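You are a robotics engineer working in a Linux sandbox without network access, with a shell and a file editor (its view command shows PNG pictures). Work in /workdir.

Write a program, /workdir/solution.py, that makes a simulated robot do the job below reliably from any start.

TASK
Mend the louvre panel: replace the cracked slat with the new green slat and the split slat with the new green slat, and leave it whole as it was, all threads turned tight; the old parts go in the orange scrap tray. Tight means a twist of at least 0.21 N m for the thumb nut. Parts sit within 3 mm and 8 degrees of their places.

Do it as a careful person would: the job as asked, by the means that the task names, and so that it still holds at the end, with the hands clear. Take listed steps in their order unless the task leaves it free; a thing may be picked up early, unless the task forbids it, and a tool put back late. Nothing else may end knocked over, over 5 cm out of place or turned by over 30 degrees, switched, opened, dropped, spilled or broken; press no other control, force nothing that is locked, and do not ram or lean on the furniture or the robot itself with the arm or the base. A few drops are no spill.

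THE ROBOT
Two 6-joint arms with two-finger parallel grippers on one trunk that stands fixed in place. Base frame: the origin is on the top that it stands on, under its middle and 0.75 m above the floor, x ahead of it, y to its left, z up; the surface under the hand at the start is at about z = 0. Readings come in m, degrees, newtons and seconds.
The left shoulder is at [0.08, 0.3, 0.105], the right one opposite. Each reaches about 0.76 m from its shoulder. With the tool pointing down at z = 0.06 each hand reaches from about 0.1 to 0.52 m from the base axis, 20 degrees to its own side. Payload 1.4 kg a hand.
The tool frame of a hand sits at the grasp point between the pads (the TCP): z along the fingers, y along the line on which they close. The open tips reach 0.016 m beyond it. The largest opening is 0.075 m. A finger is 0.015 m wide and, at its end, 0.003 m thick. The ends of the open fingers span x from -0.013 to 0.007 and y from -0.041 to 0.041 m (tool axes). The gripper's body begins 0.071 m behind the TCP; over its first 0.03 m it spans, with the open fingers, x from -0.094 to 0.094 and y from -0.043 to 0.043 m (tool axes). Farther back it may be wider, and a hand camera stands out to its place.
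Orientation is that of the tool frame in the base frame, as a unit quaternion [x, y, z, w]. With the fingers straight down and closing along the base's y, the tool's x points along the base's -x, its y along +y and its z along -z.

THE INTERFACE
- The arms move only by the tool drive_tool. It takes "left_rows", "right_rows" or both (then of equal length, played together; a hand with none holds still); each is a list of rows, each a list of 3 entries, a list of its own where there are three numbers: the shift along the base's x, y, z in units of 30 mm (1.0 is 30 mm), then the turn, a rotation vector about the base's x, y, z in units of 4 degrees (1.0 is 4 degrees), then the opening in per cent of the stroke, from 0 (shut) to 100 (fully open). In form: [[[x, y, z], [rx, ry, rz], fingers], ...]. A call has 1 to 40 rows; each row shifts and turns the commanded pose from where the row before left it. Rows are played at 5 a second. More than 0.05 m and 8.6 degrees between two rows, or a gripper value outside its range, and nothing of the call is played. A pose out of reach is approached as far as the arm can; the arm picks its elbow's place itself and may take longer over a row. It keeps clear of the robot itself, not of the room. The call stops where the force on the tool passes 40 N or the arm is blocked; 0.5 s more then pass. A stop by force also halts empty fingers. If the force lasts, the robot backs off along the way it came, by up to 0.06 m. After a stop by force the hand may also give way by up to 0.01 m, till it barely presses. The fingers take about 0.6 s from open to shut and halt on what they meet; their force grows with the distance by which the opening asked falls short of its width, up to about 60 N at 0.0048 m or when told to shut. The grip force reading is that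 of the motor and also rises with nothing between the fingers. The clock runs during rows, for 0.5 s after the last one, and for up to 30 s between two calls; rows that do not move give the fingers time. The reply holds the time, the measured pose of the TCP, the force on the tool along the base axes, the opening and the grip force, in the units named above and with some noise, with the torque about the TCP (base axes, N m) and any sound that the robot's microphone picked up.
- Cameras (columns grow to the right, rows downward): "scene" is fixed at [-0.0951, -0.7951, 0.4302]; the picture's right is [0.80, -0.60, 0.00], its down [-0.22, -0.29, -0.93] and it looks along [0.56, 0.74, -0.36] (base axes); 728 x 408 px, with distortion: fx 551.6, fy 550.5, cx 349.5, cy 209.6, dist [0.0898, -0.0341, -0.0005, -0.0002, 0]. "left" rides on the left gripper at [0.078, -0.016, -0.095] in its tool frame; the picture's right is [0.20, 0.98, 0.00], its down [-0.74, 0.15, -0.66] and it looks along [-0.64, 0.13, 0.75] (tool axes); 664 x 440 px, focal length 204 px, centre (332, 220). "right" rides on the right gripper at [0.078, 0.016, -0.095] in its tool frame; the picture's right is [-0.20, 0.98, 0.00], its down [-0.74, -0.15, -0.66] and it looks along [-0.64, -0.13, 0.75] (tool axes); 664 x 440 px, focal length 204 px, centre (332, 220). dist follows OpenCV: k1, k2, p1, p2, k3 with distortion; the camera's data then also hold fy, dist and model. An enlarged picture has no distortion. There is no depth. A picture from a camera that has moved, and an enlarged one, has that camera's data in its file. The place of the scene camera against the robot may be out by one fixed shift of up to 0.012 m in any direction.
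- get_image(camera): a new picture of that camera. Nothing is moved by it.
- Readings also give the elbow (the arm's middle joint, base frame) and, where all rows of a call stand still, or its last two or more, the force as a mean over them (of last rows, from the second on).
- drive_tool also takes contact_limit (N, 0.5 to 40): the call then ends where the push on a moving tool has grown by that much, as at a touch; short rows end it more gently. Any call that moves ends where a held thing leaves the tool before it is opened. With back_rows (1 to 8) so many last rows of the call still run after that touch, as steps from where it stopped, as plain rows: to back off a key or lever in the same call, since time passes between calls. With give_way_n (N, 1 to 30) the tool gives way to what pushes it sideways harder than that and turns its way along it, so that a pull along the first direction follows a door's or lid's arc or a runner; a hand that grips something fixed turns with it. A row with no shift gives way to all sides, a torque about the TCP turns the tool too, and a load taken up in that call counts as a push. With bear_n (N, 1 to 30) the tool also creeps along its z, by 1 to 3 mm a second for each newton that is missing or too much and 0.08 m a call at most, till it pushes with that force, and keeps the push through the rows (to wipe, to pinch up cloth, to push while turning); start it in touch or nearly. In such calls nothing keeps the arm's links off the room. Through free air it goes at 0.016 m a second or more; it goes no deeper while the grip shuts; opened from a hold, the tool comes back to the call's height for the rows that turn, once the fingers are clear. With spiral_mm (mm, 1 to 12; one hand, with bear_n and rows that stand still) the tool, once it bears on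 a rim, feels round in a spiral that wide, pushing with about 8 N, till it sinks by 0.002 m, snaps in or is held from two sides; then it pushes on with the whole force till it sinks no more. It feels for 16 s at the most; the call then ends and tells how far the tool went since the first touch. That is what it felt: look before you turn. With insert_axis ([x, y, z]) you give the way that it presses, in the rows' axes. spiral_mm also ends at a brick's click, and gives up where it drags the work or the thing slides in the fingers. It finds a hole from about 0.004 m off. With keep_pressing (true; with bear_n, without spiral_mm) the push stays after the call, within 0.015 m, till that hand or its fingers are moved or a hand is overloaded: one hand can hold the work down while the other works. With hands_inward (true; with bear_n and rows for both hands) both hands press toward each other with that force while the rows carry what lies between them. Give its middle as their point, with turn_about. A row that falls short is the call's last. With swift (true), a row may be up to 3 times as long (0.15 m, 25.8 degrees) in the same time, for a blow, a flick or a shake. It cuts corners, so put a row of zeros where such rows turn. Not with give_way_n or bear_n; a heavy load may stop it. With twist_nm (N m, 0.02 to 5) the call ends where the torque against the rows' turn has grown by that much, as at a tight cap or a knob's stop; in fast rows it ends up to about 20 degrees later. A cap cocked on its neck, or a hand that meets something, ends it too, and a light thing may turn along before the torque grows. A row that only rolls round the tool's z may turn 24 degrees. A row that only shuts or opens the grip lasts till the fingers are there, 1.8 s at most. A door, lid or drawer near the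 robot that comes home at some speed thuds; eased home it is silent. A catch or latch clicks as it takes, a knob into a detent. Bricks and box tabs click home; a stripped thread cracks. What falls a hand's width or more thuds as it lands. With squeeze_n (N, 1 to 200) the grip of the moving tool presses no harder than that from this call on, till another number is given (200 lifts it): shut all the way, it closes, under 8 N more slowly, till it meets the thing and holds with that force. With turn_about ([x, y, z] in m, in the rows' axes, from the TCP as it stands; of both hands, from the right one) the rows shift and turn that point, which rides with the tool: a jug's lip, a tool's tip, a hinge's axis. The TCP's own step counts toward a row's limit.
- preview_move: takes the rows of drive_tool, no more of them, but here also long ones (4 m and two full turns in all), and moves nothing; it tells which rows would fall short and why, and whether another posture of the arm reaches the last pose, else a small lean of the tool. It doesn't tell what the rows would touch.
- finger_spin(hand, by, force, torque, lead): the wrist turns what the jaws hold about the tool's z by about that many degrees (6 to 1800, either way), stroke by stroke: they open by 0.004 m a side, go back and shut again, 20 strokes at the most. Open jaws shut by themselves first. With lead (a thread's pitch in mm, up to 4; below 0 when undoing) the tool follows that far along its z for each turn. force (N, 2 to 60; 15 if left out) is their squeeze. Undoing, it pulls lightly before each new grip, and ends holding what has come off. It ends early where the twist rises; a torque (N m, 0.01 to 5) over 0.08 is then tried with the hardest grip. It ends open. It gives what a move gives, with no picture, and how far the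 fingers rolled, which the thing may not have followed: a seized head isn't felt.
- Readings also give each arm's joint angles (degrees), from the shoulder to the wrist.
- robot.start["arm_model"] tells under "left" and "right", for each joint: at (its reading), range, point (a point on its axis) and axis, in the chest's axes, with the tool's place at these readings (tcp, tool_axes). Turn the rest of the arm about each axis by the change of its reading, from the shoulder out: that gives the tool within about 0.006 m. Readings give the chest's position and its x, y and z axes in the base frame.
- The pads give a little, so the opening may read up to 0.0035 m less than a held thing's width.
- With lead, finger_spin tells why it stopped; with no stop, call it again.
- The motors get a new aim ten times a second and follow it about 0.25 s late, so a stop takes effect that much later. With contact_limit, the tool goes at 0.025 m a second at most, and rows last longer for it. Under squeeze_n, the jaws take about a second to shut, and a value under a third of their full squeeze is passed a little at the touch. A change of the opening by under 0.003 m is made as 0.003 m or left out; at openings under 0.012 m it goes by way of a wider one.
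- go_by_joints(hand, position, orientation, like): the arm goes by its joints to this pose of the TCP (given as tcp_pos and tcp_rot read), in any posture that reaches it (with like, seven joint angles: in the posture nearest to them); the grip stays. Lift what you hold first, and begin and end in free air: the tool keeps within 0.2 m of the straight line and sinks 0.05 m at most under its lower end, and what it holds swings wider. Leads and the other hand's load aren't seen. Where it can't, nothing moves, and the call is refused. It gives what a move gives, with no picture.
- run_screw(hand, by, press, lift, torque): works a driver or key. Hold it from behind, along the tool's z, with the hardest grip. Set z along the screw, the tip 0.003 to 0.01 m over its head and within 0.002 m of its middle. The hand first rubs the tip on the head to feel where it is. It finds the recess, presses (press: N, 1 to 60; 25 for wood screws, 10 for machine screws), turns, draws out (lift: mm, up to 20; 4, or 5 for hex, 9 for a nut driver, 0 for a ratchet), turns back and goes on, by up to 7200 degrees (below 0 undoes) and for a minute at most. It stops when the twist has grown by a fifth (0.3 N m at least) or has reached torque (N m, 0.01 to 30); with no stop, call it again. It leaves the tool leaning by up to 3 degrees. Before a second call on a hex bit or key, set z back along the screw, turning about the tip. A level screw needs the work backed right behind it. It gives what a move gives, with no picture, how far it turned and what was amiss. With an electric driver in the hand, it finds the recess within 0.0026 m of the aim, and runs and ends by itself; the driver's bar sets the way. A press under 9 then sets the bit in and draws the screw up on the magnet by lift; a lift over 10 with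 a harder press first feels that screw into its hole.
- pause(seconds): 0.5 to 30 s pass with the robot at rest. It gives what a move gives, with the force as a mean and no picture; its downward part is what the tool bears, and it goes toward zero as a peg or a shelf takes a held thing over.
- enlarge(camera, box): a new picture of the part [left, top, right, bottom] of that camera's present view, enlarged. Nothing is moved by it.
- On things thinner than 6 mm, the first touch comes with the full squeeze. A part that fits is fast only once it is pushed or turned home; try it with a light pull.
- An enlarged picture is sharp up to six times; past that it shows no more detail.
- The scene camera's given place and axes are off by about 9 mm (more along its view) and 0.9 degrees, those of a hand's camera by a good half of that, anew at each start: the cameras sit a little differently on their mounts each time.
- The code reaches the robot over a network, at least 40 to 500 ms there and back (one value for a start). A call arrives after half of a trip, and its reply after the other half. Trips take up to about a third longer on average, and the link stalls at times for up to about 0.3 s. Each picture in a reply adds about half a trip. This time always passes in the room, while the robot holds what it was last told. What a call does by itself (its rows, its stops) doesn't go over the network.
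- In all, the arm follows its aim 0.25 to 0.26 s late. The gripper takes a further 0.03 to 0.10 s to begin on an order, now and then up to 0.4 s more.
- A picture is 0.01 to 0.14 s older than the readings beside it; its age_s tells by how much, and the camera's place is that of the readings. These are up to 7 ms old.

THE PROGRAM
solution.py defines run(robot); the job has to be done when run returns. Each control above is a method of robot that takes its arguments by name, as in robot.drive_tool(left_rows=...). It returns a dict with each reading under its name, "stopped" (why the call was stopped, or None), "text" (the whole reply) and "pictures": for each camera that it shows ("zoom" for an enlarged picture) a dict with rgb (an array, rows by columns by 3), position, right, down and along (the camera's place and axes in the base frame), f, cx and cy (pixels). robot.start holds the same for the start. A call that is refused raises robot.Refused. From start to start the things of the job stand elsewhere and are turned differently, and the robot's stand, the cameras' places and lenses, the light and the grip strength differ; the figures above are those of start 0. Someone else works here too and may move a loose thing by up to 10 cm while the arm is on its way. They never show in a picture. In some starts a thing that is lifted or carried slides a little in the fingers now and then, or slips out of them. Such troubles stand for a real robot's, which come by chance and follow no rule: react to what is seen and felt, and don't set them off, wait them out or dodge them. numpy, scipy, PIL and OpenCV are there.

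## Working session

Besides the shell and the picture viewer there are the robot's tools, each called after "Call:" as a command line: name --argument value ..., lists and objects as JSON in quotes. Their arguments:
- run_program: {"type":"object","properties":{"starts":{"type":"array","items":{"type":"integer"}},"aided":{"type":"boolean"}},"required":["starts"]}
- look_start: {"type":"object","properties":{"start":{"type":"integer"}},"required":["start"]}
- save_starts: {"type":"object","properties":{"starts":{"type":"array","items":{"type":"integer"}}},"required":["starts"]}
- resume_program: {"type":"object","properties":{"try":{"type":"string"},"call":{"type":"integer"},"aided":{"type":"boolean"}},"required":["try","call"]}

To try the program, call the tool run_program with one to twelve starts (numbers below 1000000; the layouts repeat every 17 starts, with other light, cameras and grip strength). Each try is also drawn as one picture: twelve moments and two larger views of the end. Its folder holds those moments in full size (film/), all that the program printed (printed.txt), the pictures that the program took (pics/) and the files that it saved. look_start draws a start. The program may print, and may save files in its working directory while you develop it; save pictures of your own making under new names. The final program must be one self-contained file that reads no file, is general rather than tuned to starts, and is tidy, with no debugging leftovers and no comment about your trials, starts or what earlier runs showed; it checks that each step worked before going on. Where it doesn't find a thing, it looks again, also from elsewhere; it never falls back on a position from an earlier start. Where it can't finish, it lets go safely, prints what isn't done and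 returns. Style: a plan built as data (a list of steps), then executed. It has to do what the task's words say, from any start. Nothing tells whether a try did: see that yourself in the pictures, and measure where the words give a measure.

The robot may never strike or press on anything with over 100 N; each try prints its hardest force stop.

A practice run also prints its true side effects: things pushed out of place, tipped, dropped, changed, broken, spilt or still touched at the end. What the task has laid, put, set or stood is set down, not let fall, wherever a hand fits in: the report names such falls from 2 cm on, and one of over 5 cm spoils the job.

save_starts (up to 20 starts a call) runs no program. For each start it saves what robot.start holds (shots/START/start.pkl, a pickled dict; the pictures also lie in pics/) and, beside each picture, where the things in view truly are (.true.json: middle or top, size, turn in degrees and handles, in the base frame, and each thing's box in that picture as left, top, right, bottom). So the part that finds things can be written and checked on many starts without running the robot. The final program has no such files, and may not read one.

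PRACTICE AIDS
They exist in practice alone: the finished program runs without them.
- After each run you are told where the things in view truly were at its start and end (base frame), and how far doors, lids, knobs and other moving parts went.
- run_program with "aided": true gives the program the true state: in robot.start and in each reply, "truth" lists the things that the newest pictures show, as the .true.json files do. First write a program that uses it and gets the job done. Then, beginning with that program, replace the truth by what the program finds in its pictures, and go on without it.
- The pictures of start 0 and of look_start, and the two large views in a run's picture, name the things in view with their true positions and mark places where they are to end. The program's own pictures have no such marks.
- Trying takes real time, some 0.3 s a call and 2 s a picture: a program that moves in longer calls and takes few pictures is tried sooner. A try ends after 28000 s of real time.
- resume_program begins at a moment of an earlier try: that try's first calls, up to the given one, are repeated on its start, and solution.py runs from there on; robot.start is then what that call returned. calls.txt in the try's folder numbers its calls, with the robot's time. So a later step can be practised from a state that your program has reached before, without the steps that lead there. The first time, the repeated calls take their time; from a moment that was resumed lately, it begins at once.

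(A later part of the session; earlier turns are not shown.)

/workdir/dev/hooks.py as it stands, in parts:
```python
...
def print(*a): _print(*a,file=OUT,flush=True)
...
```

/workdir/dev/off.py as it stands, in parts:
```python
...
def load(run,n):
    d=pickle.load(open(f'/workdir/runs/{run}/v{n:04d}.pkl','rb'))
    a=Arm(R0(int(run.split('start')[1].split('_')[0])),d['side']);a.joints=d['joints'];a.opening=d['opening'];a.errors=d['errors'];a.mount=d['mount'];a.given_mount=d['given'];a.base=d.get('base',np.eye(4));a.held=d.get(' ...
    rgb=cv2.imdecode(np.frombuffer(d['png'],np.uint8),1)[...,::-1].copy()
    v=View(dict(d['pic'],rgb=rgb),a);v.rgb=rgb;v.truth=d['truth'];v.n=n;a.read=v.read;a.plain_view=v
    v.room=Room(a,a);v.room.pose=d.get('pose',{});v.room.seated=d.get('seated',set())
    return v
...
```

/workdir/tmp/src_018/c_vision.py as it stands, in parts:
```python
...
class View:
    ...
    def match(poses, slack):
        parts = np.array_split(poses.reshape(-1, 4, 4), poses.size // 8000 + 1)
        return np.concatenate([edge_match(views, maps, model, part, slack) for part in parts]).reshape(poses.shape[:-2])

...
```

```bash
cd /workdir && cat > dev/seats.py <<'E'
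import re,glob,sys
run=sys.argv[1]
for f in sorted(glob.glob(f'runs/{run}_start*/out.txt')):
    L=open(f).read().split('\n'); s=f.split('start')[1].split('/')[0]
    cur=None; out=[]; step=''; bias=''; hand=''
    for l in L:
        if l.startswith('=== step'): step=l.split()[2]; bias=''
        if l.startswith('DEV variant'): bias=l[l.index('['):]
        if l.startswith('> put_in'):
            cur=dict(step=step,what=l.split('#')[0][9:].strip(),seat=[],bias=bias,hand=[],conf=''); out.append(cur)
        if l.startswith('DEV in hand') and cur and not cur['seat']: cur['hand'].append(l.split('->')[1])
        m=re.match(r'DEV seat \[(\S+) (\S+) (\S+) \| (\S+) (\S+) (\S+)\]',l)
        if m and cur: cur['seat'].append([float(x) for x in m.groups()])
        if l.startswith('DEV confirm') and cur and not cur['conf']: cur['conf']=l[l.index('['):]
    for c in out:
        if sys.argv[2] in c['what'] and c['seat'] and (len(sys.argv)<4 or sys.argv[3] in c['what']):
            a,b=c['seat'][0],c['seat'][-1]
            print('%2s %2s'%(s,c['step']),c['what'][-3:-1],'first %5.1f %5.1f %5.1f %5.2f'%(a[0],a[1],a[2],a[5]),' last %5.1f %5.1f %5.1f %5.2f %5.2f %5.2f'%tuple(b),' hand',c['hand'][-1] if c['hand'] else '')
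E
python3 dev/seats.py 018 strip " 1)" | cut -c1-170
```

```text
 2 15  1 first  -0.0  -0.8  11.8 -0.09  last   1.0   0.1  -0.1  0.36 -0.22  0.12  hand  [2.6 -0.1 -2.6 | -0.00 -0.60 -0.08] 0.56
 2 16  1 first   0.1  -0.7  22.5 -0.03  last  -0.0   0.2   0.6  0.29  0.19  0.18  hand  [-1.1 -0.1 1.0 | -0.00 -0.72 -0.08] 0.52
 2 17  1 first   0.2  -1.9  21.2 -0.14  last  -0.8  -0.2  -0.7  0.05  0.03 -0.14  hand  [-0.8 -0.2 -0.0 | -0.00 -0.91 -0.02] 0.54
 2 18  1 first   1.6  -1.2  21.7 -0.08  last  -0.8   0.6  -0.4  0.56  0.59  0.08  hand  [-0.2 -0.2 -1.2 | -0.00 -0.38 -0.13] 1.00
34 15  1 first   0.9  -1.6  22.1  0.05  last  -0.0   0.1   0.6 -0.04 -0.16 -0.04  hand  [0.4 -0.1 -2.0 | -0.00 -0.10 -0.12] 1.00
34 16  1 first   0.5  -0.8  22.3  0.04  last   1.0  -0.4   0.5 -0.01 -0.14  0.03  hand  [-2.3 0.2 -1.7 | -0.01 0.35 0.02] 0.53
34 17  1 first  -0.6  -0.5   0.1 -0.32  last  -0.6  -0.5   0.1 -0.10 -0.23 -0.32  hand  [0.6 -0.2 -2.1 | -0.00 -0.59 -0.02] 1.00
34 18  1 first   1.7  -1.7  22.3  0.55  last   0.7   0.5   0.1  0.83 -0.05  0.34  hand  [-1.3 -0.2 -1.5 | -0.00 -0.24 -0.16] 1.00
36 15  1 first   0.3   0.0   1.4 -0.07  last   0.3   0.0   1.4 -0.07  0.00 -0.07  hand  [0.0 -0.0 -2.5 | -0.00 0.23 0.03] 1.00
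36 16  1 first  -0.7  -0.3   5.8 -0.09  last  -0.6  -0.5  -0.6  0.27 -0.03  0.07  hand  [-0.7 -0.1 -1.8 | -0.00 -0.08 0.08] 0.83
36 17  1 first  -0.2  -0.4  11.0 -0.02  last  -0.9  -0.8  -0.6 -0.09  0.08 -0.01  hand  [1.0 -0.1 -0.8 | -0.00 0.03 -0.21] 0.84
36 18  1 first  -0.5  -0.5   6.3 -0.24  last   0.3  -0.5  -1.2  0.20 -0.24 -0.08  hand  [0.9 -0.1 0.4 | -0.00 0.38 -0.07] 0.88
37 15  1 first   1.2  -1.0  21.8  0.14  last  -0.2   0.4  -0.4 -0.02  0.33  0.14  hand  [1.1 -0.0 -2.3 | -0.00 -0.07 0.00] 0.79
37 16  1 first  -0.1  -2.0  20.6  0.02  last   1.0   0.4  -0.9  0.07  0.00  0.19  hand  [0.1 -0.0 -2.1 | -0.00 0.09 0.00] 1.00
37 17  1 first  -0.0   0.2  -0.9 -0.07  last  -0.0   0.2  -0.9 -0.11  0.08 -0.07  hand  [1.2 -0.0 -0.1 | -0.00 -0.09 0.08] 1.00
37 18  1 first  -0.1   0.2  -0.2 -0.12  last  -0.1   0.2  -0.2  0.25  0.23 -0.12  hand  [-1.3 0.0 -3.0 | -0.00 -0.00 0.15] 1.00
39 15  1 first   0.0  -0.4  -0.1  0.01  last   0.0  -0.4  -0.1  0.11 -0.01  0.01  hand  [3.1 -0.0 -3.1 | -0.00 0.41 0.14] 0.82
39 16  1 first  -0.0  -1.7  21.6 -0.07  last  -0.5  -0.3   0.2  0.25 -0.17 -0.06  hand  [-0.7 -0.1 0.3 | -0.00 -0.31 -0.00] 0.78
39 17  1 first  -0.3   0.0   5.4 -0.25  last   0.7  -1.1   0.7  0.07 -0.15 -0.18  hand  [1.2 -0.1 -0.2 | -0.00 0.10 0.14] 0.92
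39 18  1 first  -0.5  -0.2  -0.6 -0.43  last  -0.5  -0.2  -0.6 -0.23  0.08 -0.43  hand  [-1.0 -0.0 -0.1 | -0.00 0.16 0.28] 0.94
40 15  1 first  -0.1   0.1  -0.6 -0.00  last  -0.1   0.1  -0.6  0.36  0.15 -0.00  hand  [2.4 0.0 -2.8 | -0.00 -0.56 0.02] 1.00
40 16  1 first  -1.1   0.1  20.9  0.21  last  -0.2   0.3  -0.7 -0.25 -0.06 -0.09  hand  [-0.3 0.0 -1.2 | -0.00 -0.17 -0.06] 1.00
40 17  1 first  -0.2  -0.4  -1.5 -0.12  last  -0.2  -0.4  -1.5  0.02  0.42 -0.12  hand  [-0.4 -0.0 -1.9 | -0.00 -0.04 -0.04] 1.00
40 18  1 first  -0.6  -0.4  -1.1  0.13  last  -0.6  -0.4  -1.1 -0.16 -0.05  0.13  hand  [-0.6 -0.0 0.4 | -0.00 -0.33 0.11] 1.00
41 15  1 first  -0.5  -0.0   0.3 -0.17  last  -0.5  -0.0   0.3  0.24  0.04 -0.17  hand  [1.3 0.0 -3.1 | -0.00 0.52 -0.22] 1.00
41 16  1 first  -0.1  -0.3  -0.4  0.26  last  -0.1  -0.3  -0.4 -0.12 -0.16  0.26  hand  [-1.2 -0.1 -2.1 | -0.00 0.16 -0.12] 1.00
41 17  1 first  -0.3  -0.9  -0.0  0.18  last  -0.3  -0.9  -0.0  0.06 -0.05  0.18  hand  [1.9 -0.0 -0.6 | -0.00 -0.94 0.28] 0.95
41 18  1 first   0.6  -0.6   6.7 -0.20  last   0.4  -0.8   0.5 -0.03 -0.07 -0.29  hand  [-1.0 0.0 -3.4 | -0.00 -0.75 0.13] 0.66
42 15  1 first   0.3  -0.6   0.1  0.03  last   0.3  -0.6   0.1  0.04  0.09  0.03  hand  [-0.2 -0.0 -0.3 | -0.00 0.16 -0.31] 0.75
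42 16  1 first  -0.0  -0.3  -0.2 -0.05  last  -0.0  -0.3  -0.2  0.07  0.03 -0.05  hand  [0.7 -0.1 0.4 | -0.00 0.08 -0.13] 1.00
42 17  1 first  -0.1  -1.8  21.9  0.11  last  -0.3  -0.9   0.0 -0.23 -0.05  0.13  hand  [1.6 -0.0 0.2 | -0.00 0.34 0.41] 0.87
42 18  1 first   0.2  -0.6   8.8 -0.44  last   0.4  -0.0  -0.2  0.46  0.30 -0.27  hand  [1.5 -0.1 0.6 | 0.00 0.16 0.02] 1.00
44 15  1 first   0.6  -0.3  -0.6  0.11  last   0.6  -0.3  -0.6 -0.12 -0.09  0.11  hand  [1.3 0.1 -2.6 | -0.00 0.07 -0.00] 1.00
44 16  1 first  -0.4  -0.7  -0.8 -0.03  last  -0.4  -0.7  -0.8 -0.11  0.04 -0.03  hand  [-0.6 0.1 -0.6 | -0.01 -0.18 -0.16] 1.00
44 17  1 first   0.6  -1.1  21.0  0.14  last  -0.1  -0.2  -0.8 -0.52 -0.08 -0.00  hand  [0.8 0.1 0.2 | -0.00 -0.37 0.08] 1.00
44 18  1 first   1.3   0.7  -0.3  0.23  last   1.3   0.7  -0.3  0.11  0.08  0.23  hand  [-0.2 0.0 -1.3 | -0.01 -0.28 -0.19] 1.00
46 15  1 first   0.7  -0.6   1.1  0.23  last   0.7  -0.6   1.1 -0.29 -0.16  0.23  hand  [2.0 0.0 -2.7 | -0.00 -0.20 0.08] 1.00
46 16  1 first  -0.7   0.1   0.3  0.03  last  -0.7   0.1   0.3 -0.14 -0.01  0.03  hand  [-1.7 0.0 -2.8 | -0.00 0.03 -0.16] 1.00
46 17  1 first   0.3  -0.3   2.2  0.49  last  -0.3  -0.6   1.4 -0.26 -0.10  0.32  hand  [2.0 0.0 -0.5 | -0.00 -0.43 0.15] 1.00
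46 18  1 first   0.3  -0.6   0.8 -0.04  last   0.3  -0.6   0.8  0.10  0.25 -0.04  hand  [-0.5 0.0 -1.6 | -0.00 0.30 -0.12] 1.00
 7 15  1 first   0.7  -0.8   2.2  0.05  last   0.4  -0.9   1.8 -0.68 -0.02 -0.11  hand  [1.8 -0.1 -0.9 | -0.00 0.33 -0.01] 0.81
 7 16  1 first   0.4  -1.2  21.6 -0.20  last  -0.9  -1.2  -1.2 -0.09 -0.31  0.08  hand  [-1.6 -0.1 0.2 | -0.00 0.23 -0.21] 0.77
 7 17  1 first  -0.1  -0.2  -0.1  0.04  last  -0.1  -0.2  -0.1 -0.06  0.18  0.04  hand  [-1.1 -0.1 -0.6 | -0.00 0.27 -0.13] 1.00
 7 18  1 first   0.5  -0.5   0.0  0.31  last   0.5  -0.5   0.0 -0.28  0.02  0.31  hand  [0.1 -0.1 -0.2 | -0.00 -0.00 -0.16] 1.00
```

```bash
cd /workdir && for n in 924 1038 1065 1227 1266; do grep -E "^#($((n-2))|$((n-1))|$n) " runs/018_start46/log.txt | cut -c1-220; echo; done; grep -nE "^(> |TROUBLE|  located|=== )" runs/018_start46/out.txt | sed -n '/step 19/,$p' | cut -c1-170 | head -90
```

```text
#922 t=1423.4 right n=13 {} pos [ 168.1 -202.1  184.7] F [-0.4, -0.2, -0.3] T [-0.03, -0.05, 0.04] open 28.2 grip 56 the right upper arm leant on something, up to 10 N
#924 t=1428.0 right n=12 {} pos [ 178.4 -175.1  107. ] F [-9.5, 15.3, 5.5] T [-0.84, 0.26, -2.72] open 40.9 grip 57 the right upper arm leant on something, up to 22 N

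#1036 t=1592.3 right n=13 {} pos [ 166.4 -200.3  184.8] F [-1.0, 0.3, 0.4] T [-0.05, -0.06, -0.01] open 28.2 grip 57 the right upper arm leant on something, up to 12 N
#1038 t=1596.5 right n=12 {} pos [ 179.6 -173.7  109.6] F [-9.4, 16.1, 5.8] T [-0.79, 0.39, -2.69] open 40.6 grip 57 the right upper arm leant on something, up to 21 N

#1063 t=1634.7 right n=3 {} pos [ 191.1 -193.4   69.1] F [1.0, 1.0, 0.6] T [0.0, 0.01, 0.02] open 37.5 grip 0 
#1064 t=1636.4 right n=2 {} pos [ 191.  -193.5   69.2] F [-0.5, 0.7, 0.6] T [0.03, -0.06, -0.05] open 28.2 grip 57 
#1065 t=1638.3 right n=12 {'contact_limit': 9.0} pos [ 190.2 -194.6   90. ] F [-0.9, 0.5, -0.4] T [0.01, -0.01, 0.03] open 0.0 grip 44 stopped in row 7 (right hand): the held thing left the tool; the commanded pose is no

#1225 t=1881.6 right n=12 {} pos [ 166.9 -199.8  185.1] F [-0.1, 0.5, -1.1] T [0.0, 0.02, 0.01] open 28.2 grip 57 the right upper arm leant on something, up to 9 N
#1227 t=1886.2 right n=12 {} pos [ 180.9 -177.3  107.2] F [-9.6, 16.1, 6.0] T [-0.96, 0.3, -2.82] open 41.5 grip 57 the right upper arm leant on something, up to 23 N

#1264 t=1938.5 right n=2 {} pos [ 198.7 -209.7   73.2] F [-0.7, -0.3, 0.5] T [-0.03, 0.02, -0.02] open 28.2 grip 57 
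#1265 t=1941.5 right n=11 {'contact_limit': 9.0} pos [ 199.1 -210.6  110.2] F [-1.1, -1.3, -1.0] T [0.0, -0.01, 0.02] open 28.2 grip 57 
#1266 t=1944.5 right n=11 {} pos [ 178.6 -169.5  106.9] F [-9.1, 16.9, 5.8] T [-0.54, 0.5, -2.75] open 40.0 grip 57 the right upper arm leant on something, up to 20 N

350:=== step 19 put on the near strip: call 895, clock 1382, real 1866
351:> choose_grip right ('strip', -1) #895
353:> pick_up right ('strip', -1) #895
354:> choose_grip right ('strip', -1) #895
361:> put_in ('strip', -1) #917
363:> find right ('frame', 0) #920
368:TROUBLE a strip slipped out of the fingers #924
371:> locate ('strip', -1) #927
374:  located ('strip', -1) [233.6 -165.9 24.8 | -16.65 -21.09 65.64] in frame [-108.1 26.8 24.2 | -16.87 -21.19 67.50] []
375:> choose_grip right ('strip', -1) #936
377:> shift_fallen ('strip', -1) #936
378:> pick_up right ('strip', -1) #936
379:> choose_grip right ('strip', -1) #936
384:> lay_down right #951
386:> look_for ('strip', -1) #963
387:> locate ('strip', -1) #963
390:  located ('strip', -1) [265.4 -456.3 -1.2 | -1.61 0.41 0.26] in frame [-67.2 -262.6 0.9 | -2.14 0.31 2.04] []
391:> choose_grip right ('strip', -1) #984
393:> pick_up right ('strip', -1) #984
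394:> choose_grip right ('strip', -1) #984
398:> look_for ('strip', -1) #990
399:> locate ('strip', -1) #990
402:  located ('strip', -1) [176.3 -460.2 -1.8 | -0.65 0.47 -0.15] in frame [-156.1 -269.3 0.1 | -1.18 0.38 1.64] []
403:> choose_grip right ('strip', -1) #1011
405:> pick_up right ('strip', -1) #1011
406:> choose_grip right ('strip', -1) #1011
413:> put_in ('strip', -1) #1031
415:> find right ('frame', 0) #1034
419:TROUBLE a strip slipped out of the fingers #1038
421:> locate ('strip', -1) #1041
424:  located ('strip', -1) [218.5 -183.1 47.5 | -2.65 2.93 20.39] in frame [-123.2 9.8 48.2 | -2.89 3.17 22.26] []
425:> choose_grip right ('strip', -1) #1050
427:> pick_up right ('strip', -1) #1050
428:> choose_grip right ('strip', -1) #1050
434:TROUBLE a strip slipped out of the fingers #1065
435:> locate ('strip', -1) #1068
438:  located ('strip', -1) [219.1 -185.8 47.4 | -2.35 2.91 20.93] in frame [-122.3 7.8 48.6 | -2.52 3.20 22.82] []
439:> choose_grip right ('strip', -1) #1077
441:> pick_up right ('strip', -1) #1077
442:> choose_grip right ('strip', -1) #1077
450:> put_in ('strip', -1) #1098
463:=== step 20 near strip again: call 1125, clock 1730, real 2435
464:> take_out ('strip', -1) #1125
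469:> put_in ('strip', -1) #1139
482:=== step 21 near strip again: call 1167, clock 1796, real 2555
483:> take_out ('strip', -1) #1167
488:> put_in ('strip', -1) #1181
499:=== step 22 near strip again: call 1207, clock 1854, real 2645
500:> take_out ('strip', -1) #1207
505:> put_in ('strip', -1) #1221
507:> find right ('frame', 0) #1223
512:TROUBLE a strip slipped out of the fingers #1227
515:> locate ('strip', -1) #1230
520:  located ('strip', -1) [229.8 -203.1 48.7 | 1.34 2.52 12.01] in frame [-111.3 -9.0 49.4 | 1.30 2.66 14.07] []
521:> choose_grip right ('strip', -1) #1250
523:> pick_up right ('strip', -1) #1250
524:> choose_grip right ('strip', -1) #1250
530:> put_in ('strip', -1) #1265
532:TROUBLE a strip slipped out of the fingers #1266
535:> locate ('strip', -1) #1269
540:  located ('strip', -1) [267.0 -139.9 33.3 | -28.90 0.87 0.30] in frame [-76.7 55.1 33.3 | -29.12 0.43 2.33] []
541:> choose_grip right ('strip', -1) #1289
543:> shift_fallen ('strip', -1) #1289
544:> pick_up right ('strip', -1) #1289
545:> choose_grip right ('strip', -1) #1289
547:TROUBLE a strip lies where the fingers cannot get at it #1289
548:> locate ('strip', -1) #1290
551:  located ('strip', -1) [266.2 -139.3 33.7 | -26.88 0.89 0.43] in frame [-77.5 55.4 33.7 | -27.09 0.56 2.37] []
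552:> choose_grip right ('strip', -1) #1299
554:> shift_fallen ('strip', -1) #1299
555:> pick_up right ('strip', -1) #1299
556:> choose_grip right ('strip', -1) #1299
558:TROUBLE a strip lies where the fingers cannot get at it #1299
559:> locate ('strip', -1) #1300
562:  located ('strip', -1) [266.3 -139.6 32.9 | -28.03 0.63 0.37] in frame [-77.1 55.0 32.5 | -28.30 0.24 2.28] []
563:> choose_grip right ('strip', -1) #1309
565:> shift_fallen ('strip', -1) #1309
566:> pick_up right ('strip', -1) #1309
567:> choose_grip right ('strip', -1) #1309
569:TROUBLE a strip lies where the fingers cannot get at it #1309
570:> locate ('strip', -1) #1310
573:  located ('strip', -1) [266.1 -139.1 33.6 | -26.31 0.81 0.48] in frame [-77.6 55.7 33.7 | -26.58 0.55 2.46] []
574:> choose_grip right ('strip', -1) #1319
576:> shift_fallen ('strip', -1) #1319
577:> pick_up right ('strip', -1) #1319
578:> choose_grip right ('strip', -1) #1319
580:TROUBLE a strip lies where the fingers cannot get at it #1319
```

```bash
cd /workdir && sed -n 361,368p runs/018_start46/out.txt | cut -c1-200; sed -n 413,419p runs/018_start46/out.txt | cut -c1-200;  sed -n 450,462p runs/018_start46/out.txt | cut -c1-200; sed -n 505,512p runs/018_start46/out.txt | cut -c1-200; echo; sed -n '/step 24/,/#1401/p' runs/018_start34/out.txt | cut -c1-170 | head -50; grep -l "leant on" runs/01[0-8]_start*/log.txt
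```

```text
> put_in ('strip', -1) #917
   fit [920] 48 [343.0 -196.2 1.0 | 0.13 -0.38 -1.96] moved [0.8 1.2 1.0 | 0.14 -0.37 0.29] 0.34
> find right ('frame', 0) #920
   #922 drive_tool the right upper arm leant on something, up to 10 N
   fit [923] 48 [340.2 -197.5 0.1 | -0.07 -0.24 -2.10] moved [19.0 1.1 0.1 | -0.06 -0.24 1.90] 0.43
   fit [923] 48 [340.5 -197.4 0.0 | -0.16 -0.22 -2.06] moved [-10.7 -0.9 0.0 | -0.15 -0.22 1.94] 0.79
   #924 drive_tool the right upper arm leant on something, up to 22 N
TROUBLE a strip slipped out of the fingers #924
> put_in ('strip', -1) #1031
   fit [1034] 48 [342.5 -196.2 0.8 | 0.15 -0.36 -1.90] moved [1.7 -0.2 0.8 | 0.15 -0.36 -0.11] 0.35
> find right ('frame', 0) #1034
   #1036 drive_tool the right upper arm leant on something, up to 12 N
   fit [1037] 48 [340.5 -197.1 -0.2 | -0.05 -0.06 -2.00] moved [17.8 -0.0 -0.2 | -0.04 -0.07 2.00] 0.83
   #1038 drive_tool the right upper arm leant on something, up to 21 N
TROUBLE a strip slipped out of the fingers #1038
> put_in ('strip', -1) #1098
   fit [1101] 48 [343.0 -196.6 0.8 | 0.18 -0.31 -2.06] moved [1.7 1.0 0.8 | 0.18 -0.31 -0.16] 0.40
   fit [1103, 1102] 4 [249.4 -202.3 79.1 | 125.29 -129.05 0.12] moved [-2.4 0.0 1.0 | -0.00 1.91 -0.05] 1.00
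DEV in hand [1.7 0.0 -2.7 | 0.00 1.92 0.10] -> [-0.7 0.0 -1.7 | -0.00 3.83 -0.05] 1.00
   fit [1105] 48 [343.3 -196.9 0.7 | 0.17 -0.33 -2.20] moved [0.3 -0.4 0.7 | 0.18 -0.32 -0.14] 0.55
DEV seat [-0.7 0.8 13.1 | -0.06 0.20 -0.07] [-1.5 -1.4  3.2] [ 0.21 -0.03  0.01]
DEV seat [-0.4 0.8 6.6 | 0.08 0.54 0.58] [-0.5  0.4  4.9] [0.03 0.   0.08]
DEV seat [-0.4 0.6 6.7 | 0.14 0.16 0.68] [-1.  -0.3  4.4] [0.02 0.02 0.02]
DEV seat [0.4 1.1 1.9 | 0.50 0.13 -0.03] [-0.3 -0.6  2.5] [0.13 0.   0.05]
DEV seat [0.4 1.1 1.9 | 0.50 0.13 -0.03] [-0.3 -0.6  2.5] [0.13 0.   0.05]
   fit [1125] 48 [342.9 -197.3 0.9 | 0.08 -0.56 -2.18] moved [-0.3 -0.4 0.9 | 0.09 -0.56 0.02] 0.61
   fit [1125] 4 [252.5 -193.9 27.8 | -0.60 -0.61 87.75] moved [-0.0 0.3 0.8 | -0.21 0.07 -0.07] 1.00
DEV confirm ('strip', -1) [-0.0 0.3 0.8 | -0.21 0.07 -0.07] 1.00
> put_in ('strip', -1) #1221
   fit [1223] 48 [343.7 -196.6 0.5 | 0.16 -0.23 -1.91] moved [0.2 0.0 0.5 | 0.16 -0.23 0.03] 0.34
> find right ('frame', 0) #1223
   #1225 drive_tool the right upper arm leant on something, up to 9 N
   fit [1226] 48 [333.7 -197.5 0.0 | -0.10 -0.06 -1.97] moved [11.3 -0.1 0.0 | -0.10 -0.06 2.03] 0.03
   fit [1226] 48 [341.8 -197.9 -0.0 | -0.02 -0.08 -2.02] moved [-10.8 1.0 -0.0 | -0.01 -0.08 1.98] 0.83
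   #1227 drive_tool the right upper arm leant on something, up to 23 N
TROUBLE a strip slipped out of the fingers #1227

=== step 24 put on the far nut: call 1352, clock 2346, real 3268
> choose_grip right ('nut', 1) #1352
  grip ('[0.0 0.0 18.0 | 0.00 -0.00 90.00]', 0.038, 0) part [468.2 -428.1 0.0 | 0.00 0.00 7.56]
> pick_up right ('nut', 1) #1352
> choose_grip right ('nut', 1) #1352
  grip ('[0.0 0.0 18.0 | 0.00 -0.00 90.00]', 0.038, 0) part [468.2 -428.1 0.0 | 0.00 0.00 7.56]
   fit [1358, 1361] 4 [467.4 -429.5 -0.6 | 0.56 0.46 -0.69] moved [-0.8 -1.4 -0.6 | 0.56 0.46 -0.69] 0.99
   fit [1358, 1364] 4 [467.8 -429.8 0.0 | -0.20 -0.19 0.09] moved [0.3 -0.2 0.6 | -0.20 -0.19 0.08] 0.94
DEV gripped [0.3 -0.0 -2.1 | -0.16 -0.07 0.44] 0.0266
   fit [1375] 4 [466.1 -427.3 31.6 | 127.00 -126.39 -0.37] moved [-1.9 -0.2 0.0 | -0.02 0.34 0.02] 1.00
DEV in hand [0.3 0.0 -2.1 | 0.00 -0.07 0.00] -> [-1.6 -0.2 -2.1 | -0.02 0.27 0.02] 1.00
> put_in ('nut', 1) #1378
   fit [1380] 52 [346.1 -166.2 0.7 | -0.07 0.20 7.64] moved [-0.9 0.1 0.7 | -0.06 0.20 0.00] 0.29
> find right ('frame', 0) #1380
   fit [1383] 52 [321.2 -167.5 -0.1 | -0.10 0.11 7.97] moved [-7.9 -0.2 -0.1 | -0.09 0.11 -0.03] 0.00
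   fit [1383] 52 [360.1 -161.7 -1.8 | -0.14 3.00 8.49] moved [1.3 1.4 -1.8 | 0.06 3.00 0.50] 0.42
   fit [1383] 52 [321.8 -126.8 0.5 | 0.24 3.93 8.23] moved [-2.9 9.9 0.5 | 0.52 3.90 0.23] 0.02
   fit [1386] 52 [362.5 -164.7 1.0 | -0.01 -0.12 7.28] moved [1.9 -3.4 1.0 | -0.02 -0.12 -1.22] 0.03
> find right ('frame', 0) #1386
   fit [1389] 52 [323.4 -167.2 0.7 | 0.27 2.54 7.72] moved [-6.5 1.4 0.7 | 0.45 2.51 -0.28] 0.00
   fit [1389] 52 [359.6 -161.8 -2.1 | 0.36 4.01 8.27] moved [-0.5 -0.1 -2.1 | 0.64 3.97 0.28] 0.38
   fit [1389] 52 [320.9 -127.2 1.5 | 0.24 4.32 8.17] moved [-4.7 11.3 1.5 | 0.54 4.29 0.17] 0.02
   fit [1392] 52 [361.3 -164.4 1.0 | -0.17 -0.00 7.46] moved [1.3 -2.8 1.0 | -0.17 0.01 -0.84] 0.03
> find right ('frame', 0) #1392
   fit [1395] 52 [324.1 -167.5 0.1 | 0.20 2.32 7.76] moved [-5.4 1.1 0.1 | 0.37 2.30 -0.24] 0.01
   fit [1395] 52 [321.1 -127.7 1.4 | 0.08 4.27 8.24] moved [-4.0 10.8 1.4 | 0.37 4.25 0.25] 0.02
   fit [1395] 52 [360.0 -162.2 -2.2 | 0.40 4.02 8.29] moved [0.8 2.5 -2.2 | 0.68 3.98 0.30] 0.39
   fit [1398] 52 [361.6 -164.4 0.9 | -0.08 -0.09 7.40] moved [1.3 -2.4 0.9 | -0.09 -0.09 -0.92] 0.03
> find right ('frame', 0) #1398
   fit [1401] 52 [324.4 -167.5 -0.0 | 0.17 2.46 7.68] moved [-5.5 1.5 -0.0 | 0.34 2.44 -0.32] 0.00
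   fit [1401] 52 [318.5 -128.0 0.9 | 0.18 2.63 7.67] moved [-7.0 11.3 0.9 | 0.36 2.61 -0.33] 0.03
   fit [1401] 52 [360.0 -162.3 -2.3 | 0.33 3.88 8.23] moved [-0.1 -0.1 -2.3 | 0.60 3.84 0.24] 0.44
TROUBLE the frame does not stay in sight #1401
runs/015_start10/log.txt
runs/017_start41/log.txt
runs/017_start42/log.txt
runs/017_start44/log.txt
runs/018_start2/log.txt
runs/018_start46/log.txt
```

```bash
cd /workdir && grep "leant on" runs/015_start10/log.txt runs/017_start4*/log.txt runs/018_start2/log.txt | cut -c1-230; cat dev/show.py dev/off.py; ls runs/018_start34/f138* runs/018_start46/f0920*
```

```text
runs/015_start10/log.txt:#365 t=595.5 left n=4 {} pos [173.8 312.  191.5] F [2.0, 1.6, 2.0] T [0.01, 0.13, -0.12] open 43.2 grip 51 the left upper arm leant on something, up to 4 N
runs/017_start41/log.txt:#580 t=822.5 left n=11 {} pos [357.8 310.8 116. ] F [0.1, 0.0, 0.4] T [-0.05, 0.03, 0.02] open 43.2 grip 50 the left forearm leant on something, up to 14 N | stops so far: 1 | stopped in row 11 (left hand)
runs/017_start41/log.txt:#581 t=823.6 left n=2 {} pos [360.8 314.4 120.2] F [0.0, 0.4, 0.6] T [-0.04, 0.0, 0.03] open 43.2 grip 50 the left forearm leant on something, up to 19 N | stops so far: 2 | stopped in row 2 (left hand): t
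runs/017_start41/log.txt:#582 t=824.5 left n=2 {} pos [362.9 315.4 119.2] F [-2.0, -1.9, 1.2] T [-0.02, 0.09, 0.0] open 43.2 grip 50 the left forearm leant on something, up to 9 N | stops so far: 2
runs/017_start41/log.txt:#584 t=826.1 left n=4 {} pos [364.  255.3  84.8] F [1.3, 0.2, 0.7] T [0.02, -0.04, -0.03] open 43.2 grip 50 the left forearm leant on something, up to 15 N | stops so far: 2
runs/017_start42/log.txt:#791 t=1046.6 right n=12 {} pos [ 167.4 -186.1  188.9] F [2.0, -0.5, 1.9] T [0.01, 0.03, 0.02] open 28.2 grip 58 the right upper arm leant on something, up to 8 N
runs/017_start42/log.txt:#793 t=1050.2 right n=12 {} pos [ 186.4 -163.7  104.9] F [-10.2, 15.1, 4.8] T [-0.98, 0.2, -2.65] open 40.2 grip 58 the right upper arm leant on something, up to 22 N
runs/017_start42/log.txt:#794 t=1051.3 right n=2 {} pos [ 239.4 -192.7   98.5] F [0.0, 0.1, 1.4] T [0.01, 0.07, -0.05] open 75.0 grip 0 the right upper arm leant on something, up to 21 N
runs/017_start44/log.txt:#737 t=1023.1 left n=10 {} pos [214.  197.4 140.1] F [0.2, 0.0, -1.4] T [0.05, -0.02, 0.0] open 43.2 grip 51 the left upper arm leant on something, up to 5 N
runs/018_start2/log.txt:#1082 t=1459.5 right n=13 {} pos [ 252.9 -187.9   97.3] F [-0.1, -0.1, 0.0] T [0.0, 0.02, 0.0] open 28.1 grip 58 the right upper arm leant on something, up to 5 N
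runs/018_start2/log.txt:#1127 t=1511.3 right n=13 {} pos [ 172.1 -172.4  189.4] F [-0.1, 0.1, -1.2] T [0.02, -0.04, -0.01] open 28.1 grip 58 the right upper arm leant on something, up to 4 N
runs/018_start2/log.txt:#1129 t=1515.2 right n=13 {} pos [ 252.9 -189.    96.7] F [0.8, -0.3, -0.3] T [0.06, 0.0, -0.02] open 28.1 grip 58 the right upper arm leant on something, up to 15 N
"""show.py run cols n n ...: tile fit overlays (f####) or plain views"""
exec(open('/workdir/dev/off.py').read())
run=sys.argv[1]; ims=[]
for a in sys.argv[3:]:
    fs=sorted(glob.glob(f'/workdir/runs/{run}/f{int(a.rstrip("v")):04d}_*.jpg'))
    im=cv2.imread(fs[0])[...,::-1] if fs and not a.endswith('v') else load(run,int(a.rstrip('v'))).rgb
    w=1400//int(sys.argv[2]); ims.append(cv2.resize(np.ascontiguousarray(im),(w,w*440//664),interpolation=cv2.INTER_AREA))
save('/workdir/tmp/a.png',grid(ims,int(sys.argv[2])))
"""offline helpers: load the sources and saved views"""
import glob,pickle,sys
src=''.join(open(f).read() for f in sorted(glob.glob('/workdir/src/*.py')))
exec(compile(src,'src','exec'))
np.set_printoptions(precision=4,suppress=True,linewidth=170)
class R0:
    def __init__(s,n): s.start=pickle.load(open(f'/workdir/shots/{n%17}/start.pkl','rb'))
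def load(run,n):
    d=pickle.load(open(f'/workdir/runs/{run}/v{n:04d}.pkl','rb'))
    a=Arm(R0(int(run.split('start')[1].split('_')[0])),d['side']);a.joints=d['joints'];a.opening=d['opening'];a.errors=d['errors'];a.mount=d['mount'];a.given_mount=d['given'];a.base=d.get('base',np.eye(4));a.held=d.get('held');a.in_hand=d.get('in_hand')
    rgb=cv2.imdecode(np.frombuffer(d['png'],np.uint8),1)[...,::-1].copy()
    v=View(dict(d['pic'],rgb=rgb),a);v.rgb=rgb;v.truth=d['truth'];v.n=n;a.read=v.read;a.plain_view=v
    v.room=Room(a,a);v.room.pose=d.get('pose',{});v.room.seated=d.get('seated',set())
    return v
def fmt(T):
    t=to_twist(T); return '[%.1f %.1f %.1f | %.2f %.2f %.2f]'%(*(t[:3]*1000),*np.degrees(t[3:]))
def fmt6(t): return '[%.1f %.1f %.1f | %.2f %.2f %.2f]'%(*(t[:3]*1000),*np.degrees(t[3:]))
def overlay(view,solids,pose,others=(),sc=2,im=None):
    if im is None: im=cv2.resize(view.rgb,None,fx=sc,fy=sc,interpolation=cv2.INTER_CUBIC)
    _,px,_,g=model_edges(view,solids,others,pose)
    for (u,v),s in zip(px*sc,g): cv2.circle(im,(int(u),int(v)),1 if sc>1 else 0,(255,255,255) if s else (255,0,255),-1)
    return im
def save(f,im): cv2.imwrite(f,np.ascontiguousarray(im[...,::-1]))
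def grid(ims,cols):
    ims=list(ims)
    while len(ims)%cols: ims.append(ims[0]*0)
    return np.vstack([np.hstack(ims[i:i+cols]) for i in range(0,len(ims),cols)])
def whole(nuts=(-1,1),strips=(-1,1),slats=range(6)):
    S=frame_solids()
    for i in slats: S+=moved(slat_solids(),shift(0,SLAT_Y[i],SLAT_Z))
    for s in strips: S+=moved(strip_solids(),shift(s*STUD_X,0,RAIL_TOP))
    for s in nuts: S+=moved(nut_solids(),shift(s*STUD_X,0,STRIP_TOP))
    return S
def rectify(v,F,cx,cy,z,half=.022,res=.0001,ticks=True):
    s=np.arange(-half,half,res)
    Y,X=np.meshgrid(cy-s,cx-s)   # up = +X, left = +Y
    P=apply(inv(v.camera)@F,np.dstack([X,Y,np.full_like(X,z)]))
    im=cv2.remap(v.rgb,np.float32(v.pixels(P)-.5),None,cv2.INTER_CUBIC)
    im=np.uint8(np.clip((im/255.)**.8*255,0,255))
    if ticks:
        for m in range(int((cx-half)*1000)+1,int((cx+half)*1000)+1):
            r=int(round((cx+half-m/1000)/res))
            cv2.line(im,(0,r),(12 if m%5==0 else 5,r),(255,255,255),1)
            if m%5==0:
                cv2.putText(im,str(m),(14,r+4),0,.35,(255,255,0),1)
                for n in range(int((cy-half)*1000)+1,int((cy+half)*1000)+1):
                    if n%5==0: cv2.circle(im,(int(round((cy+half-n/1000)/res)),r),1,(255,0,255),-1)
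        for n in range(int((cy-half)*1000)+1,int((cy+half)*1000)+1):
            c=int(round((cy+half-n/1000)/res))
            cv2.line(im,(c,0),(c,12 if n%5==0 else 5),(255,255,255),1)
            if n%5==0: cv2.putText(im,str(n),(c-10,24),0,.35,(255,255,0),1)
    return im
runs/018_start34/f1380_296.jpg
runs/018_start34/f1383_297.jpg
runs/018_start34/f1383_298.jpg
runs/018_start34/f1383_299.jpg
runs/018_start34/f1386_300.jpg
runs/018_start34/f1389_301.jpg
runs/018_start34/f1389_302.jpg
runs/018_start34/f1389_303.jpg
runs/018_start46/f0920_196.jpg
```

```bash
cd /workdir && python3 - <<'E'
import cv2,numpy as np
fs=['runs/018_start34/f1380_296.jpg','runs/018_start34/f1383_298.jpg','runs/018_start46/f0920_196.jpg','runs/018_start34/f1383_297.jpg']
ims=[cv2.resize(cv2.imread(f),(900,596),interpolation=cv2.INTER_AREA) for f in fs]
cv2.imwrite('tmp/a.png',np.vstack([np.hstack(ims[:2]),np.hstack(ims[2:])]))
E
```

```text
(no output)
```

View /workdir/tmp/a.png

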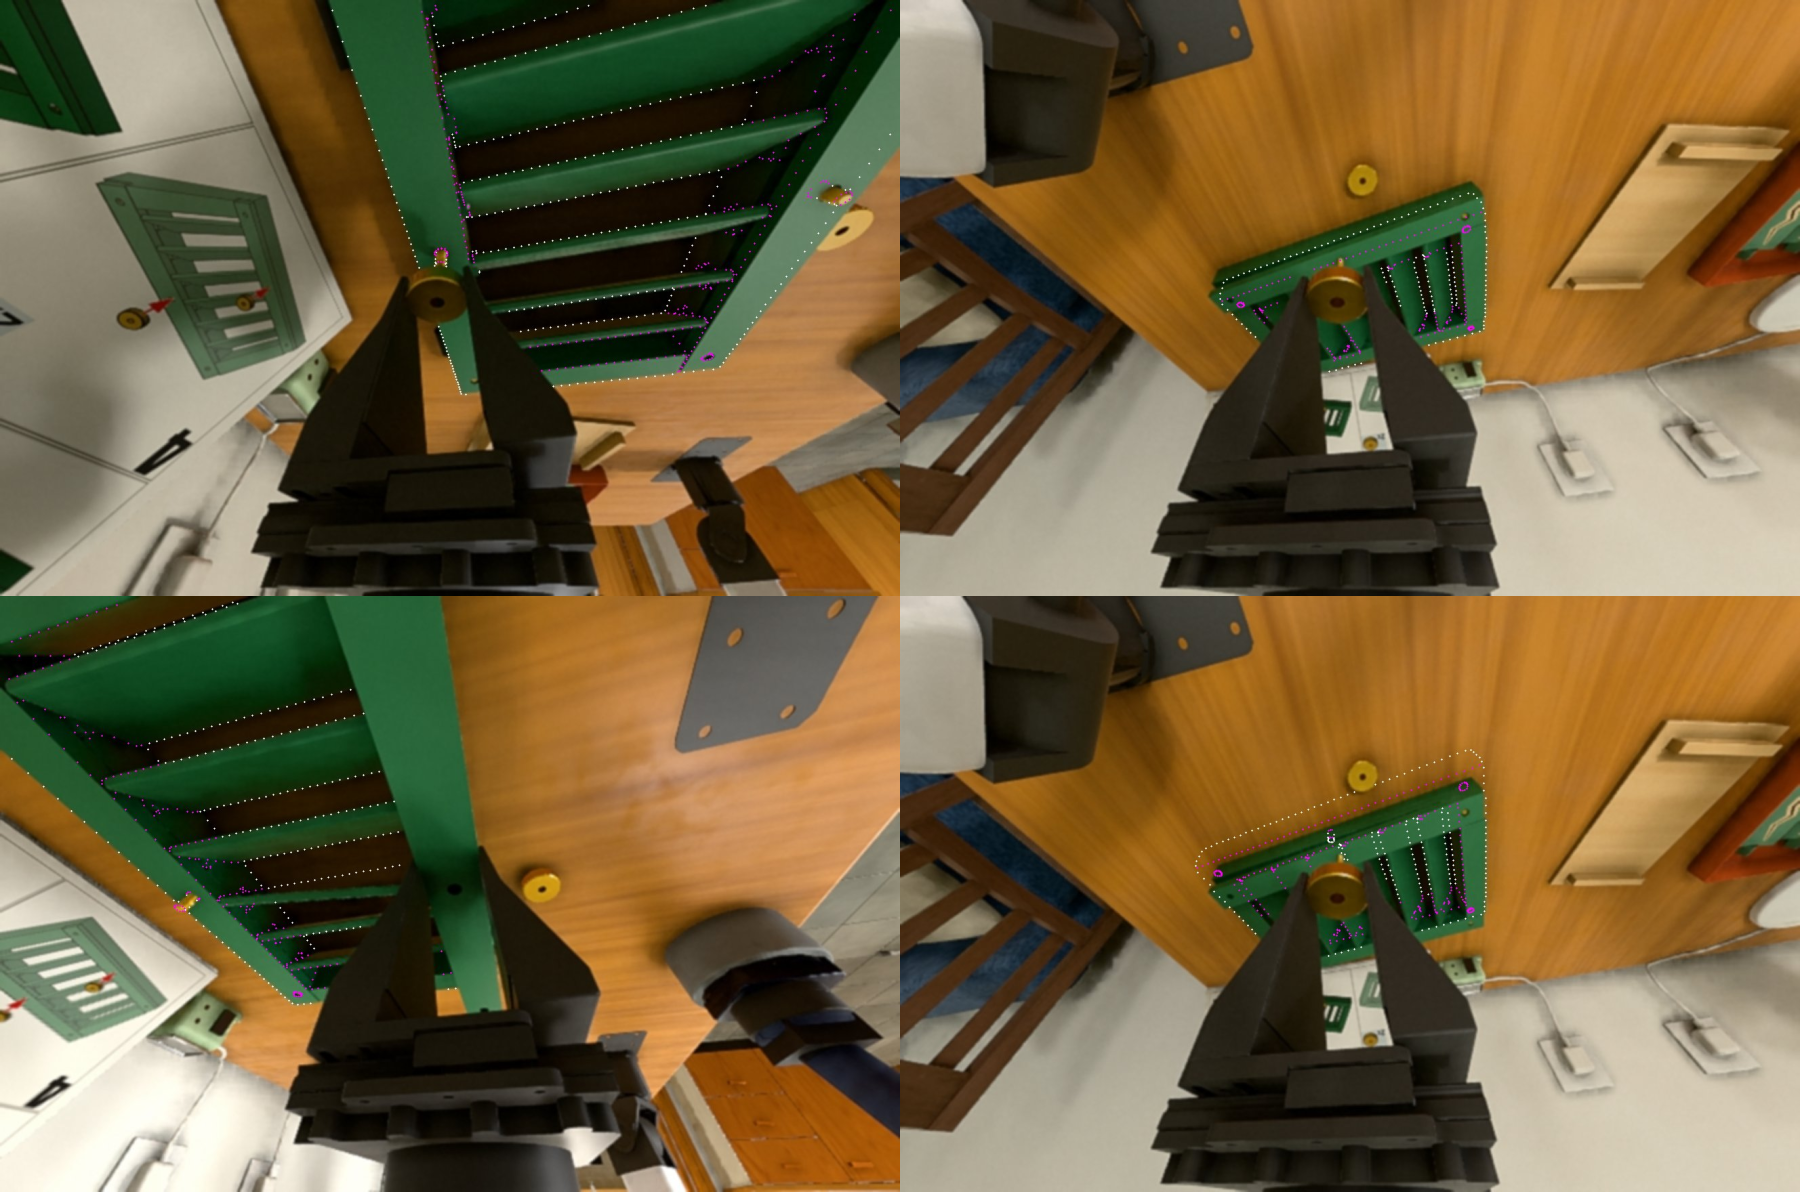

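```bash
cd /workdir && awk -F'[# ]' '$2>=200 && $2<=226' runs/018_start35/log.txt | cut -c1-260; sed -n '/step 5/,/#225/p' runs/018_start35/out.txt | tail -22 | cut -c1-200; python3 - <<'E'
exec(open('/workdir/dev/off.py').read())
for n in (199,203,212,216):
    try:
        d=pickle.load(open(f'runs/018_start35/v{n:04d}.pkl','rb'))
        print(n,[(t['name'][:14],np.round(t.get('centre',t.get('top')),3).tolist(),t.get('yaw')) for t in d['truth'] if any(k in t['name'] for k in('frame','nut','panel'))])
    except Exception as e: print(n,e)
E
```

```text
#200 t=321.0 right n=2 {} pos [ 452.7 -187.    64.5] F [0.6, 0.6, -0.4] T [-0.03, 0.0, 0.0] open 38.3 grip 0 
#201 t=324.2 right n=12 {'swift': True} pos [ 458.6 -184.5   66.7] F [0.6, -0.1, 0.6] T [-0.02, -0.01, -0.03] open 26.2 grip 58 
#202 t=327.1 right n=10 {'swift': True} pos [ 457.8 -185.2   69.4] F [-0.9, -0.2, 0.2] T [0.0, 0.0, 0.06] open 38.3 grip 0 
#204 t=328.6 right n=2 {} pos [ 458.1 -186.9   67.5] F [-0.5, -0.7, -0.4] T [-0.01, 0.0, -0.01] open 38.3 grip 0 
#205 t=329.6 right n=2 {} pos [ 460.5 -187.2   64.4] F [-0.3, 0.8, 0.4] T [0.0, -0.01, -0.03] open 38.3 grip 0 
#206 t=330.6 right n=2 {} pos [ 457.9 -188.8   60.9] F [2.8, 0.6, 0.5] T [-0.01, 0.03, -0.02] open 38.3 grip 0 
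#207 t=331.6 right n=2 {} pos [ 458.1 -186.6   62.4] F [-2.8, -0.1, -0.3] T [0.0, -0.01, 0.04] open 38.3 grip 0 
#208 t=332.8 right n=2 {} pos [ 458.5 -187.    62.4] F [0.0, -1.0, 0.6] T [0.03, -0.01, 0.01] open 26.7 grip 57 
#209 t=334.1 right n=5 {'contact_limit': 5} pos [ 458.5 -188.1   66. ] F [0.1, -0.2, 0.5] T [-0.02, 0.0, -0.01] open 26.7 grip 57 stopped in row 4 (right hand): TOUCH
#210 t=335.3 right n=2 {} pos [ 458.4 -187.    66.3] F [0.9, -0.2, -0.6] T [0.0, 0.0, 0.0] open 37.8 grip 0 
#211 t=337.9 right n=10 {'swift': True} pos [ 454.  -187.6   62.6] F [1.7, 0.7, -0.7] T [-0.01, -0.03, 0.02] open 37.8 grip 0 
#213 t=339.2 right n=2 {} pos [ 453.6 -187.9   64.1] F [1.2, 1.9, -0.3] T [0.01, -0.01, 0.06] open 37.8 grip 0 
#214 t=342.3 right n=12 {'swift': True} pos [ 456.9 -186.4   66.8] F [0.0, 0.3, -0.9] T [0.0, 0.0, -0.03] open 0.0 grip 44 stopped in row 9 (right hand): the held thing left the tool; the commanded pose is now the measured one
#215 t=345.1 right n=10 {'swift': True} pos [ 458.8 -188.3   63.7] F [3.1, -0.1, 0.2] T [0.01, -0.03, 0.07] open 38.1 grip 0 
#217 t=346.6 right n=3 {} pos [ 457.3 -187.1   64.9] F [0.5, -0.8, -1.7] T [0.01, -0.05, 0.04] open 37.8 grip 0 
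#218 t=347.6 right n=2 {} pos [ 456.2 -186.8   65.9] F [2.8, 0.6, 0.4] T [-0.02, -0.03, 0.06] open 37.8 grip 0 
#219 t=348.7 right n=2 {} pos [ 455.7 -186.6   66.2] F [0.6, 0.0, -0.7] T [-0.02, -0.05, 0.02] open 37.8 grip 0 
#220 t=352.1 right n=12 {'swift': True} pos [ 445.4 -182.1   67.1] F [1.3, 0.2, -0.4] T [-0.02, -0.02, 0.0] open 0.0 grip 44 
#221 t=355.1 right n=10 {'swift': True} pos [ 445.8 -183.7   69.5] F [-2.7, -0.3, 0.2] T [0.03, -0.01, 0.02] open 38.1 grip 0 
#223 t=356.9 right n=4 {} pos [ 456.7 -186.1   66.9] F [-0.8, -0.7, -0.3] T [0.05, -0.01, 0.0] open 38.1 grip 0 
#224 t=357.9 right n=2 {} pos [ 458.  -185.8   62.5] F [0.9, -0.9, 0.7] T [-0.02, 0.01, 0.0] open 38.1 grip 0 
#225 t=359.0 right n=2 {} pos [ 457.3 -186.2   61.7] F [-1.8, 0.6, -0.5] T [-0.02, -0.05, -0.01] open 0.0 grip 44 
#226 t=360.2 right n=2 {} pos [ 457.7 -186.    61.7] F [-0.5, -0.6, 0.9] T [-0.01, 0.03, 0.03] open 11.1 grip 0 
   fit [148] 54 [367.3 -179.3 -0.7 | -0.39 -0.09 -0.27] moved [0.1 -0.0 -0.7 | -0.39 -0.10 -0.00] 1.00
   fit [153] 54 [368.2 -180.9 -0.7 | -0.44 -0.10 -0.53] moved [0.9 -1.6 -0.7 | -0.44 -0.10 -0.27] 0.94
   fit [157] 54 [367.8 -180.9 -1.0 | -0.44 -0.03 -0.56] moved [-0.4 -0.0 -1.0 | -0.44 -0.03 -0.02] 0.94
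   fit [161] 54 [367.8 -181.2 -0.7 | -0.47 -0.06 -0.56] moved [0.1 -0.3 -0.7 | -0.47 -0.06 -0.00] 0.97
   fit [165] 54 [367.7 -181.3 -0.9 | -0.47 -0.08 -0.60] moved [-0.1 -0.1 -0.9 | -0.47 -0.08 -0.04] 1.00
   fit [170] 54 [367.7 -181.6 -1.1 | -0.46 -0.08 -0.71] moved [0.0 -0.3 -1.1 | -0.46 -0.08 -0.11] 0.94
   fit [174] 54 [367.3 -181.7 -0.7 | -0.48 -0.08 -0.75] moved [-0.4 -0.1 -0.7 | -0.48 -0.09 -0.04] 0.96
   fit [178] 54 [367.4 -181.6 -0.9 | -0.42 -0.09 -0.73] moved [0.1 0.1 -0.9 | -0.42 -0.09 0.02] 0.96
   fit [182] 54 [367.3 -181.6 -1.0 | -0.46 -0.08 -0.78] moved [-0.1 -0.0 -1.0 | -0.46 -0.09 -0.05] 0.95
   fit [186] 54 [367.1 -181.7 -0.8 | -0.44 -0.08 -0.76] moved [-0.2 -0.1 -0.8 | -0.44 -0.08 0.02] 0.96
   fit [190] 54 [367.2 -181.7 -0.9 | -0.46 -0.06 -0.79] moved [0.0 -0.0 -0.9 | -0.46 -0.07 -0.03] 0.96
   fit [195] 54 [367.3 -181.9 -0.7 | -0.47 -0.13 -0.73] moved [0.1 -0.1 -0.7 | -0.47 -0.13 0.06] 0.96
   fit [199] 54 [366.8 -182.1 -1.0 | -0.44 -0.11 -0.85] moved [-0.5 -0.3 -1.0 | -0.44 -0.11 -0.12] 0.97
   fit [203] 54 [367.7 -182.7 0.3 | 0.35 0.06 -1.07] moved [0.9 -0.5 0.3 | 0.35 0.06 -0.22] 0.70
DEV gripped [0.5 -0.4 -0.7 | 0.17 -0.09 0.06] 0.0267
   #209 drive_tool stopped in row 4 (right hand): TOUCH
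   fit [212] 54 [366.6 -182.5 -0.8 | -0.43 -0.08 -1.08] moved [-1.1 0.2 -0.8 | -0.43 -0.08 -0.01] 0.96
   #214 drive_tool stopped in row 9 (right hand): the held thing left the tool; the commanded pose is now the measured one
   fit [216] 54 [366.2 -183.1 1.1 | 0.01 0.04 -0.56] moved [-0.4 -0.6 1.1 | 0.01 0.04 0.52] 0.00
   fit [222] 54 [370.0 -182.5 -0.1 | -0.40 -0.14 -2.19] moved [3.4 0.0 -0.1 | -0.39 -0.14 -1.11] 0.02
DEV gripped [0.4 0.7 0.2 | -0.02 -0.11 -0.17] 0.0
TROUBLE the fingers did not get hold of a nut #225
199 [('green louvre f', [0.371, -0.186, 0.025], -91.0), ('thumb nut', [0.212, -0.142, 0.007], 85.0), ('thumb nut', [0.455, -0.187, 0.05], -95.0)]
203 [('green louvre f', [0.37, -0.186, 0.025], -91.0), ('thumb nut', [0.212, -0.142, 0.007], 85.0), ('thumb nut', [0.455, -0.187, 0.05], 84.0)]
212 [('green louvre f', [0.37, -0.186, 0.025], -91.0), ('thumb nut', [0.212, -0.142, 0.007], 85.0), ('thumb nut', [0.455, -0.188, 0.05], 86.0)]
216 [('green louvre f', [0.375, -0.274, 0.025], -40.0), ('thumb nut', [0.189, -0.165, 0.007], -3.0), ('thumb nut', [0.429, -0.209, 0.05], 129.0)]
```

```bash
cd /workdir && grep -h "contact_limit': 5}" runs/0*/log.txt | wc -l; grep "contact_limit': 5}" runs/0*/log.txt | grep -E "TOUCH|stopped" | cut -c1-200; sed -n '205,216p' runs/018_start35/calls.txt | cut -c1-300; cp solution.py tmp/solution_018.py; ls runs | tail -14 | tr '\n' ' '
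```

```text
106
runs/010_start0/log.txt:#122 t=246.9 right n=8 {'contact_limit': 5} pos [ 443.9 -152.1   76. ] F [-0.3, 0.9, -0.1] T [0.01, -0.01, 0.0] open 26.1 grip 60 stopped in row 8 (right hand): TOUCH
runs/012_start9/log.txt:#186 t=362.8 right n=7 {'contact_limit': 5} pos [ 441.6 -158.2   68.1] F [-3.2, -2.0, -1.3] T [0.04, 0.0, 0.02] open 26.7 grip 52 stopped in row 4 (right hand): TOUCH
runs/018_start35/log.txt:#209 t=334.1 right n=5 {'contact_limit': 5} pos [ 458.5 -188.1   66. ] F [0.1, -0.2, 0.5] T [-0.02, 0.0, -0.01] open 26.7 grip 57 stopped in row 4 (right hand): TOUCH
runs/018_start35/log.txt:#243 t=388.6 right n=5 {'contact_limit': 5} pos [ 429.7 -209.9   60.5] F [-0.6, 1.4, 3.5] T [0.13, -0.14, 0.04] open 26.7 grip 57 stopped in row 3 (right hand): TOUCH
205 329.6 s drive_tool
206 330.6 s drive_tool
207 331.6 s drive_tool
208 332.8 s drive_tool
209 334.1 s drive_tool
210 335.3 s drive_tool
211 337.9 s drive_tool
212 338.0 s get_image
213 339.2 s drive_tool
214 342.3 s drive_tool
215 345.1 s drive_tool
216 345.2 s get_image
017_start44 017_start46 018_start2 018_start34 018_start35 018_start36 018_start37 018_start39 018_start40 018_start41 018_start42 018_start44 018_start46 018_start7 
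```

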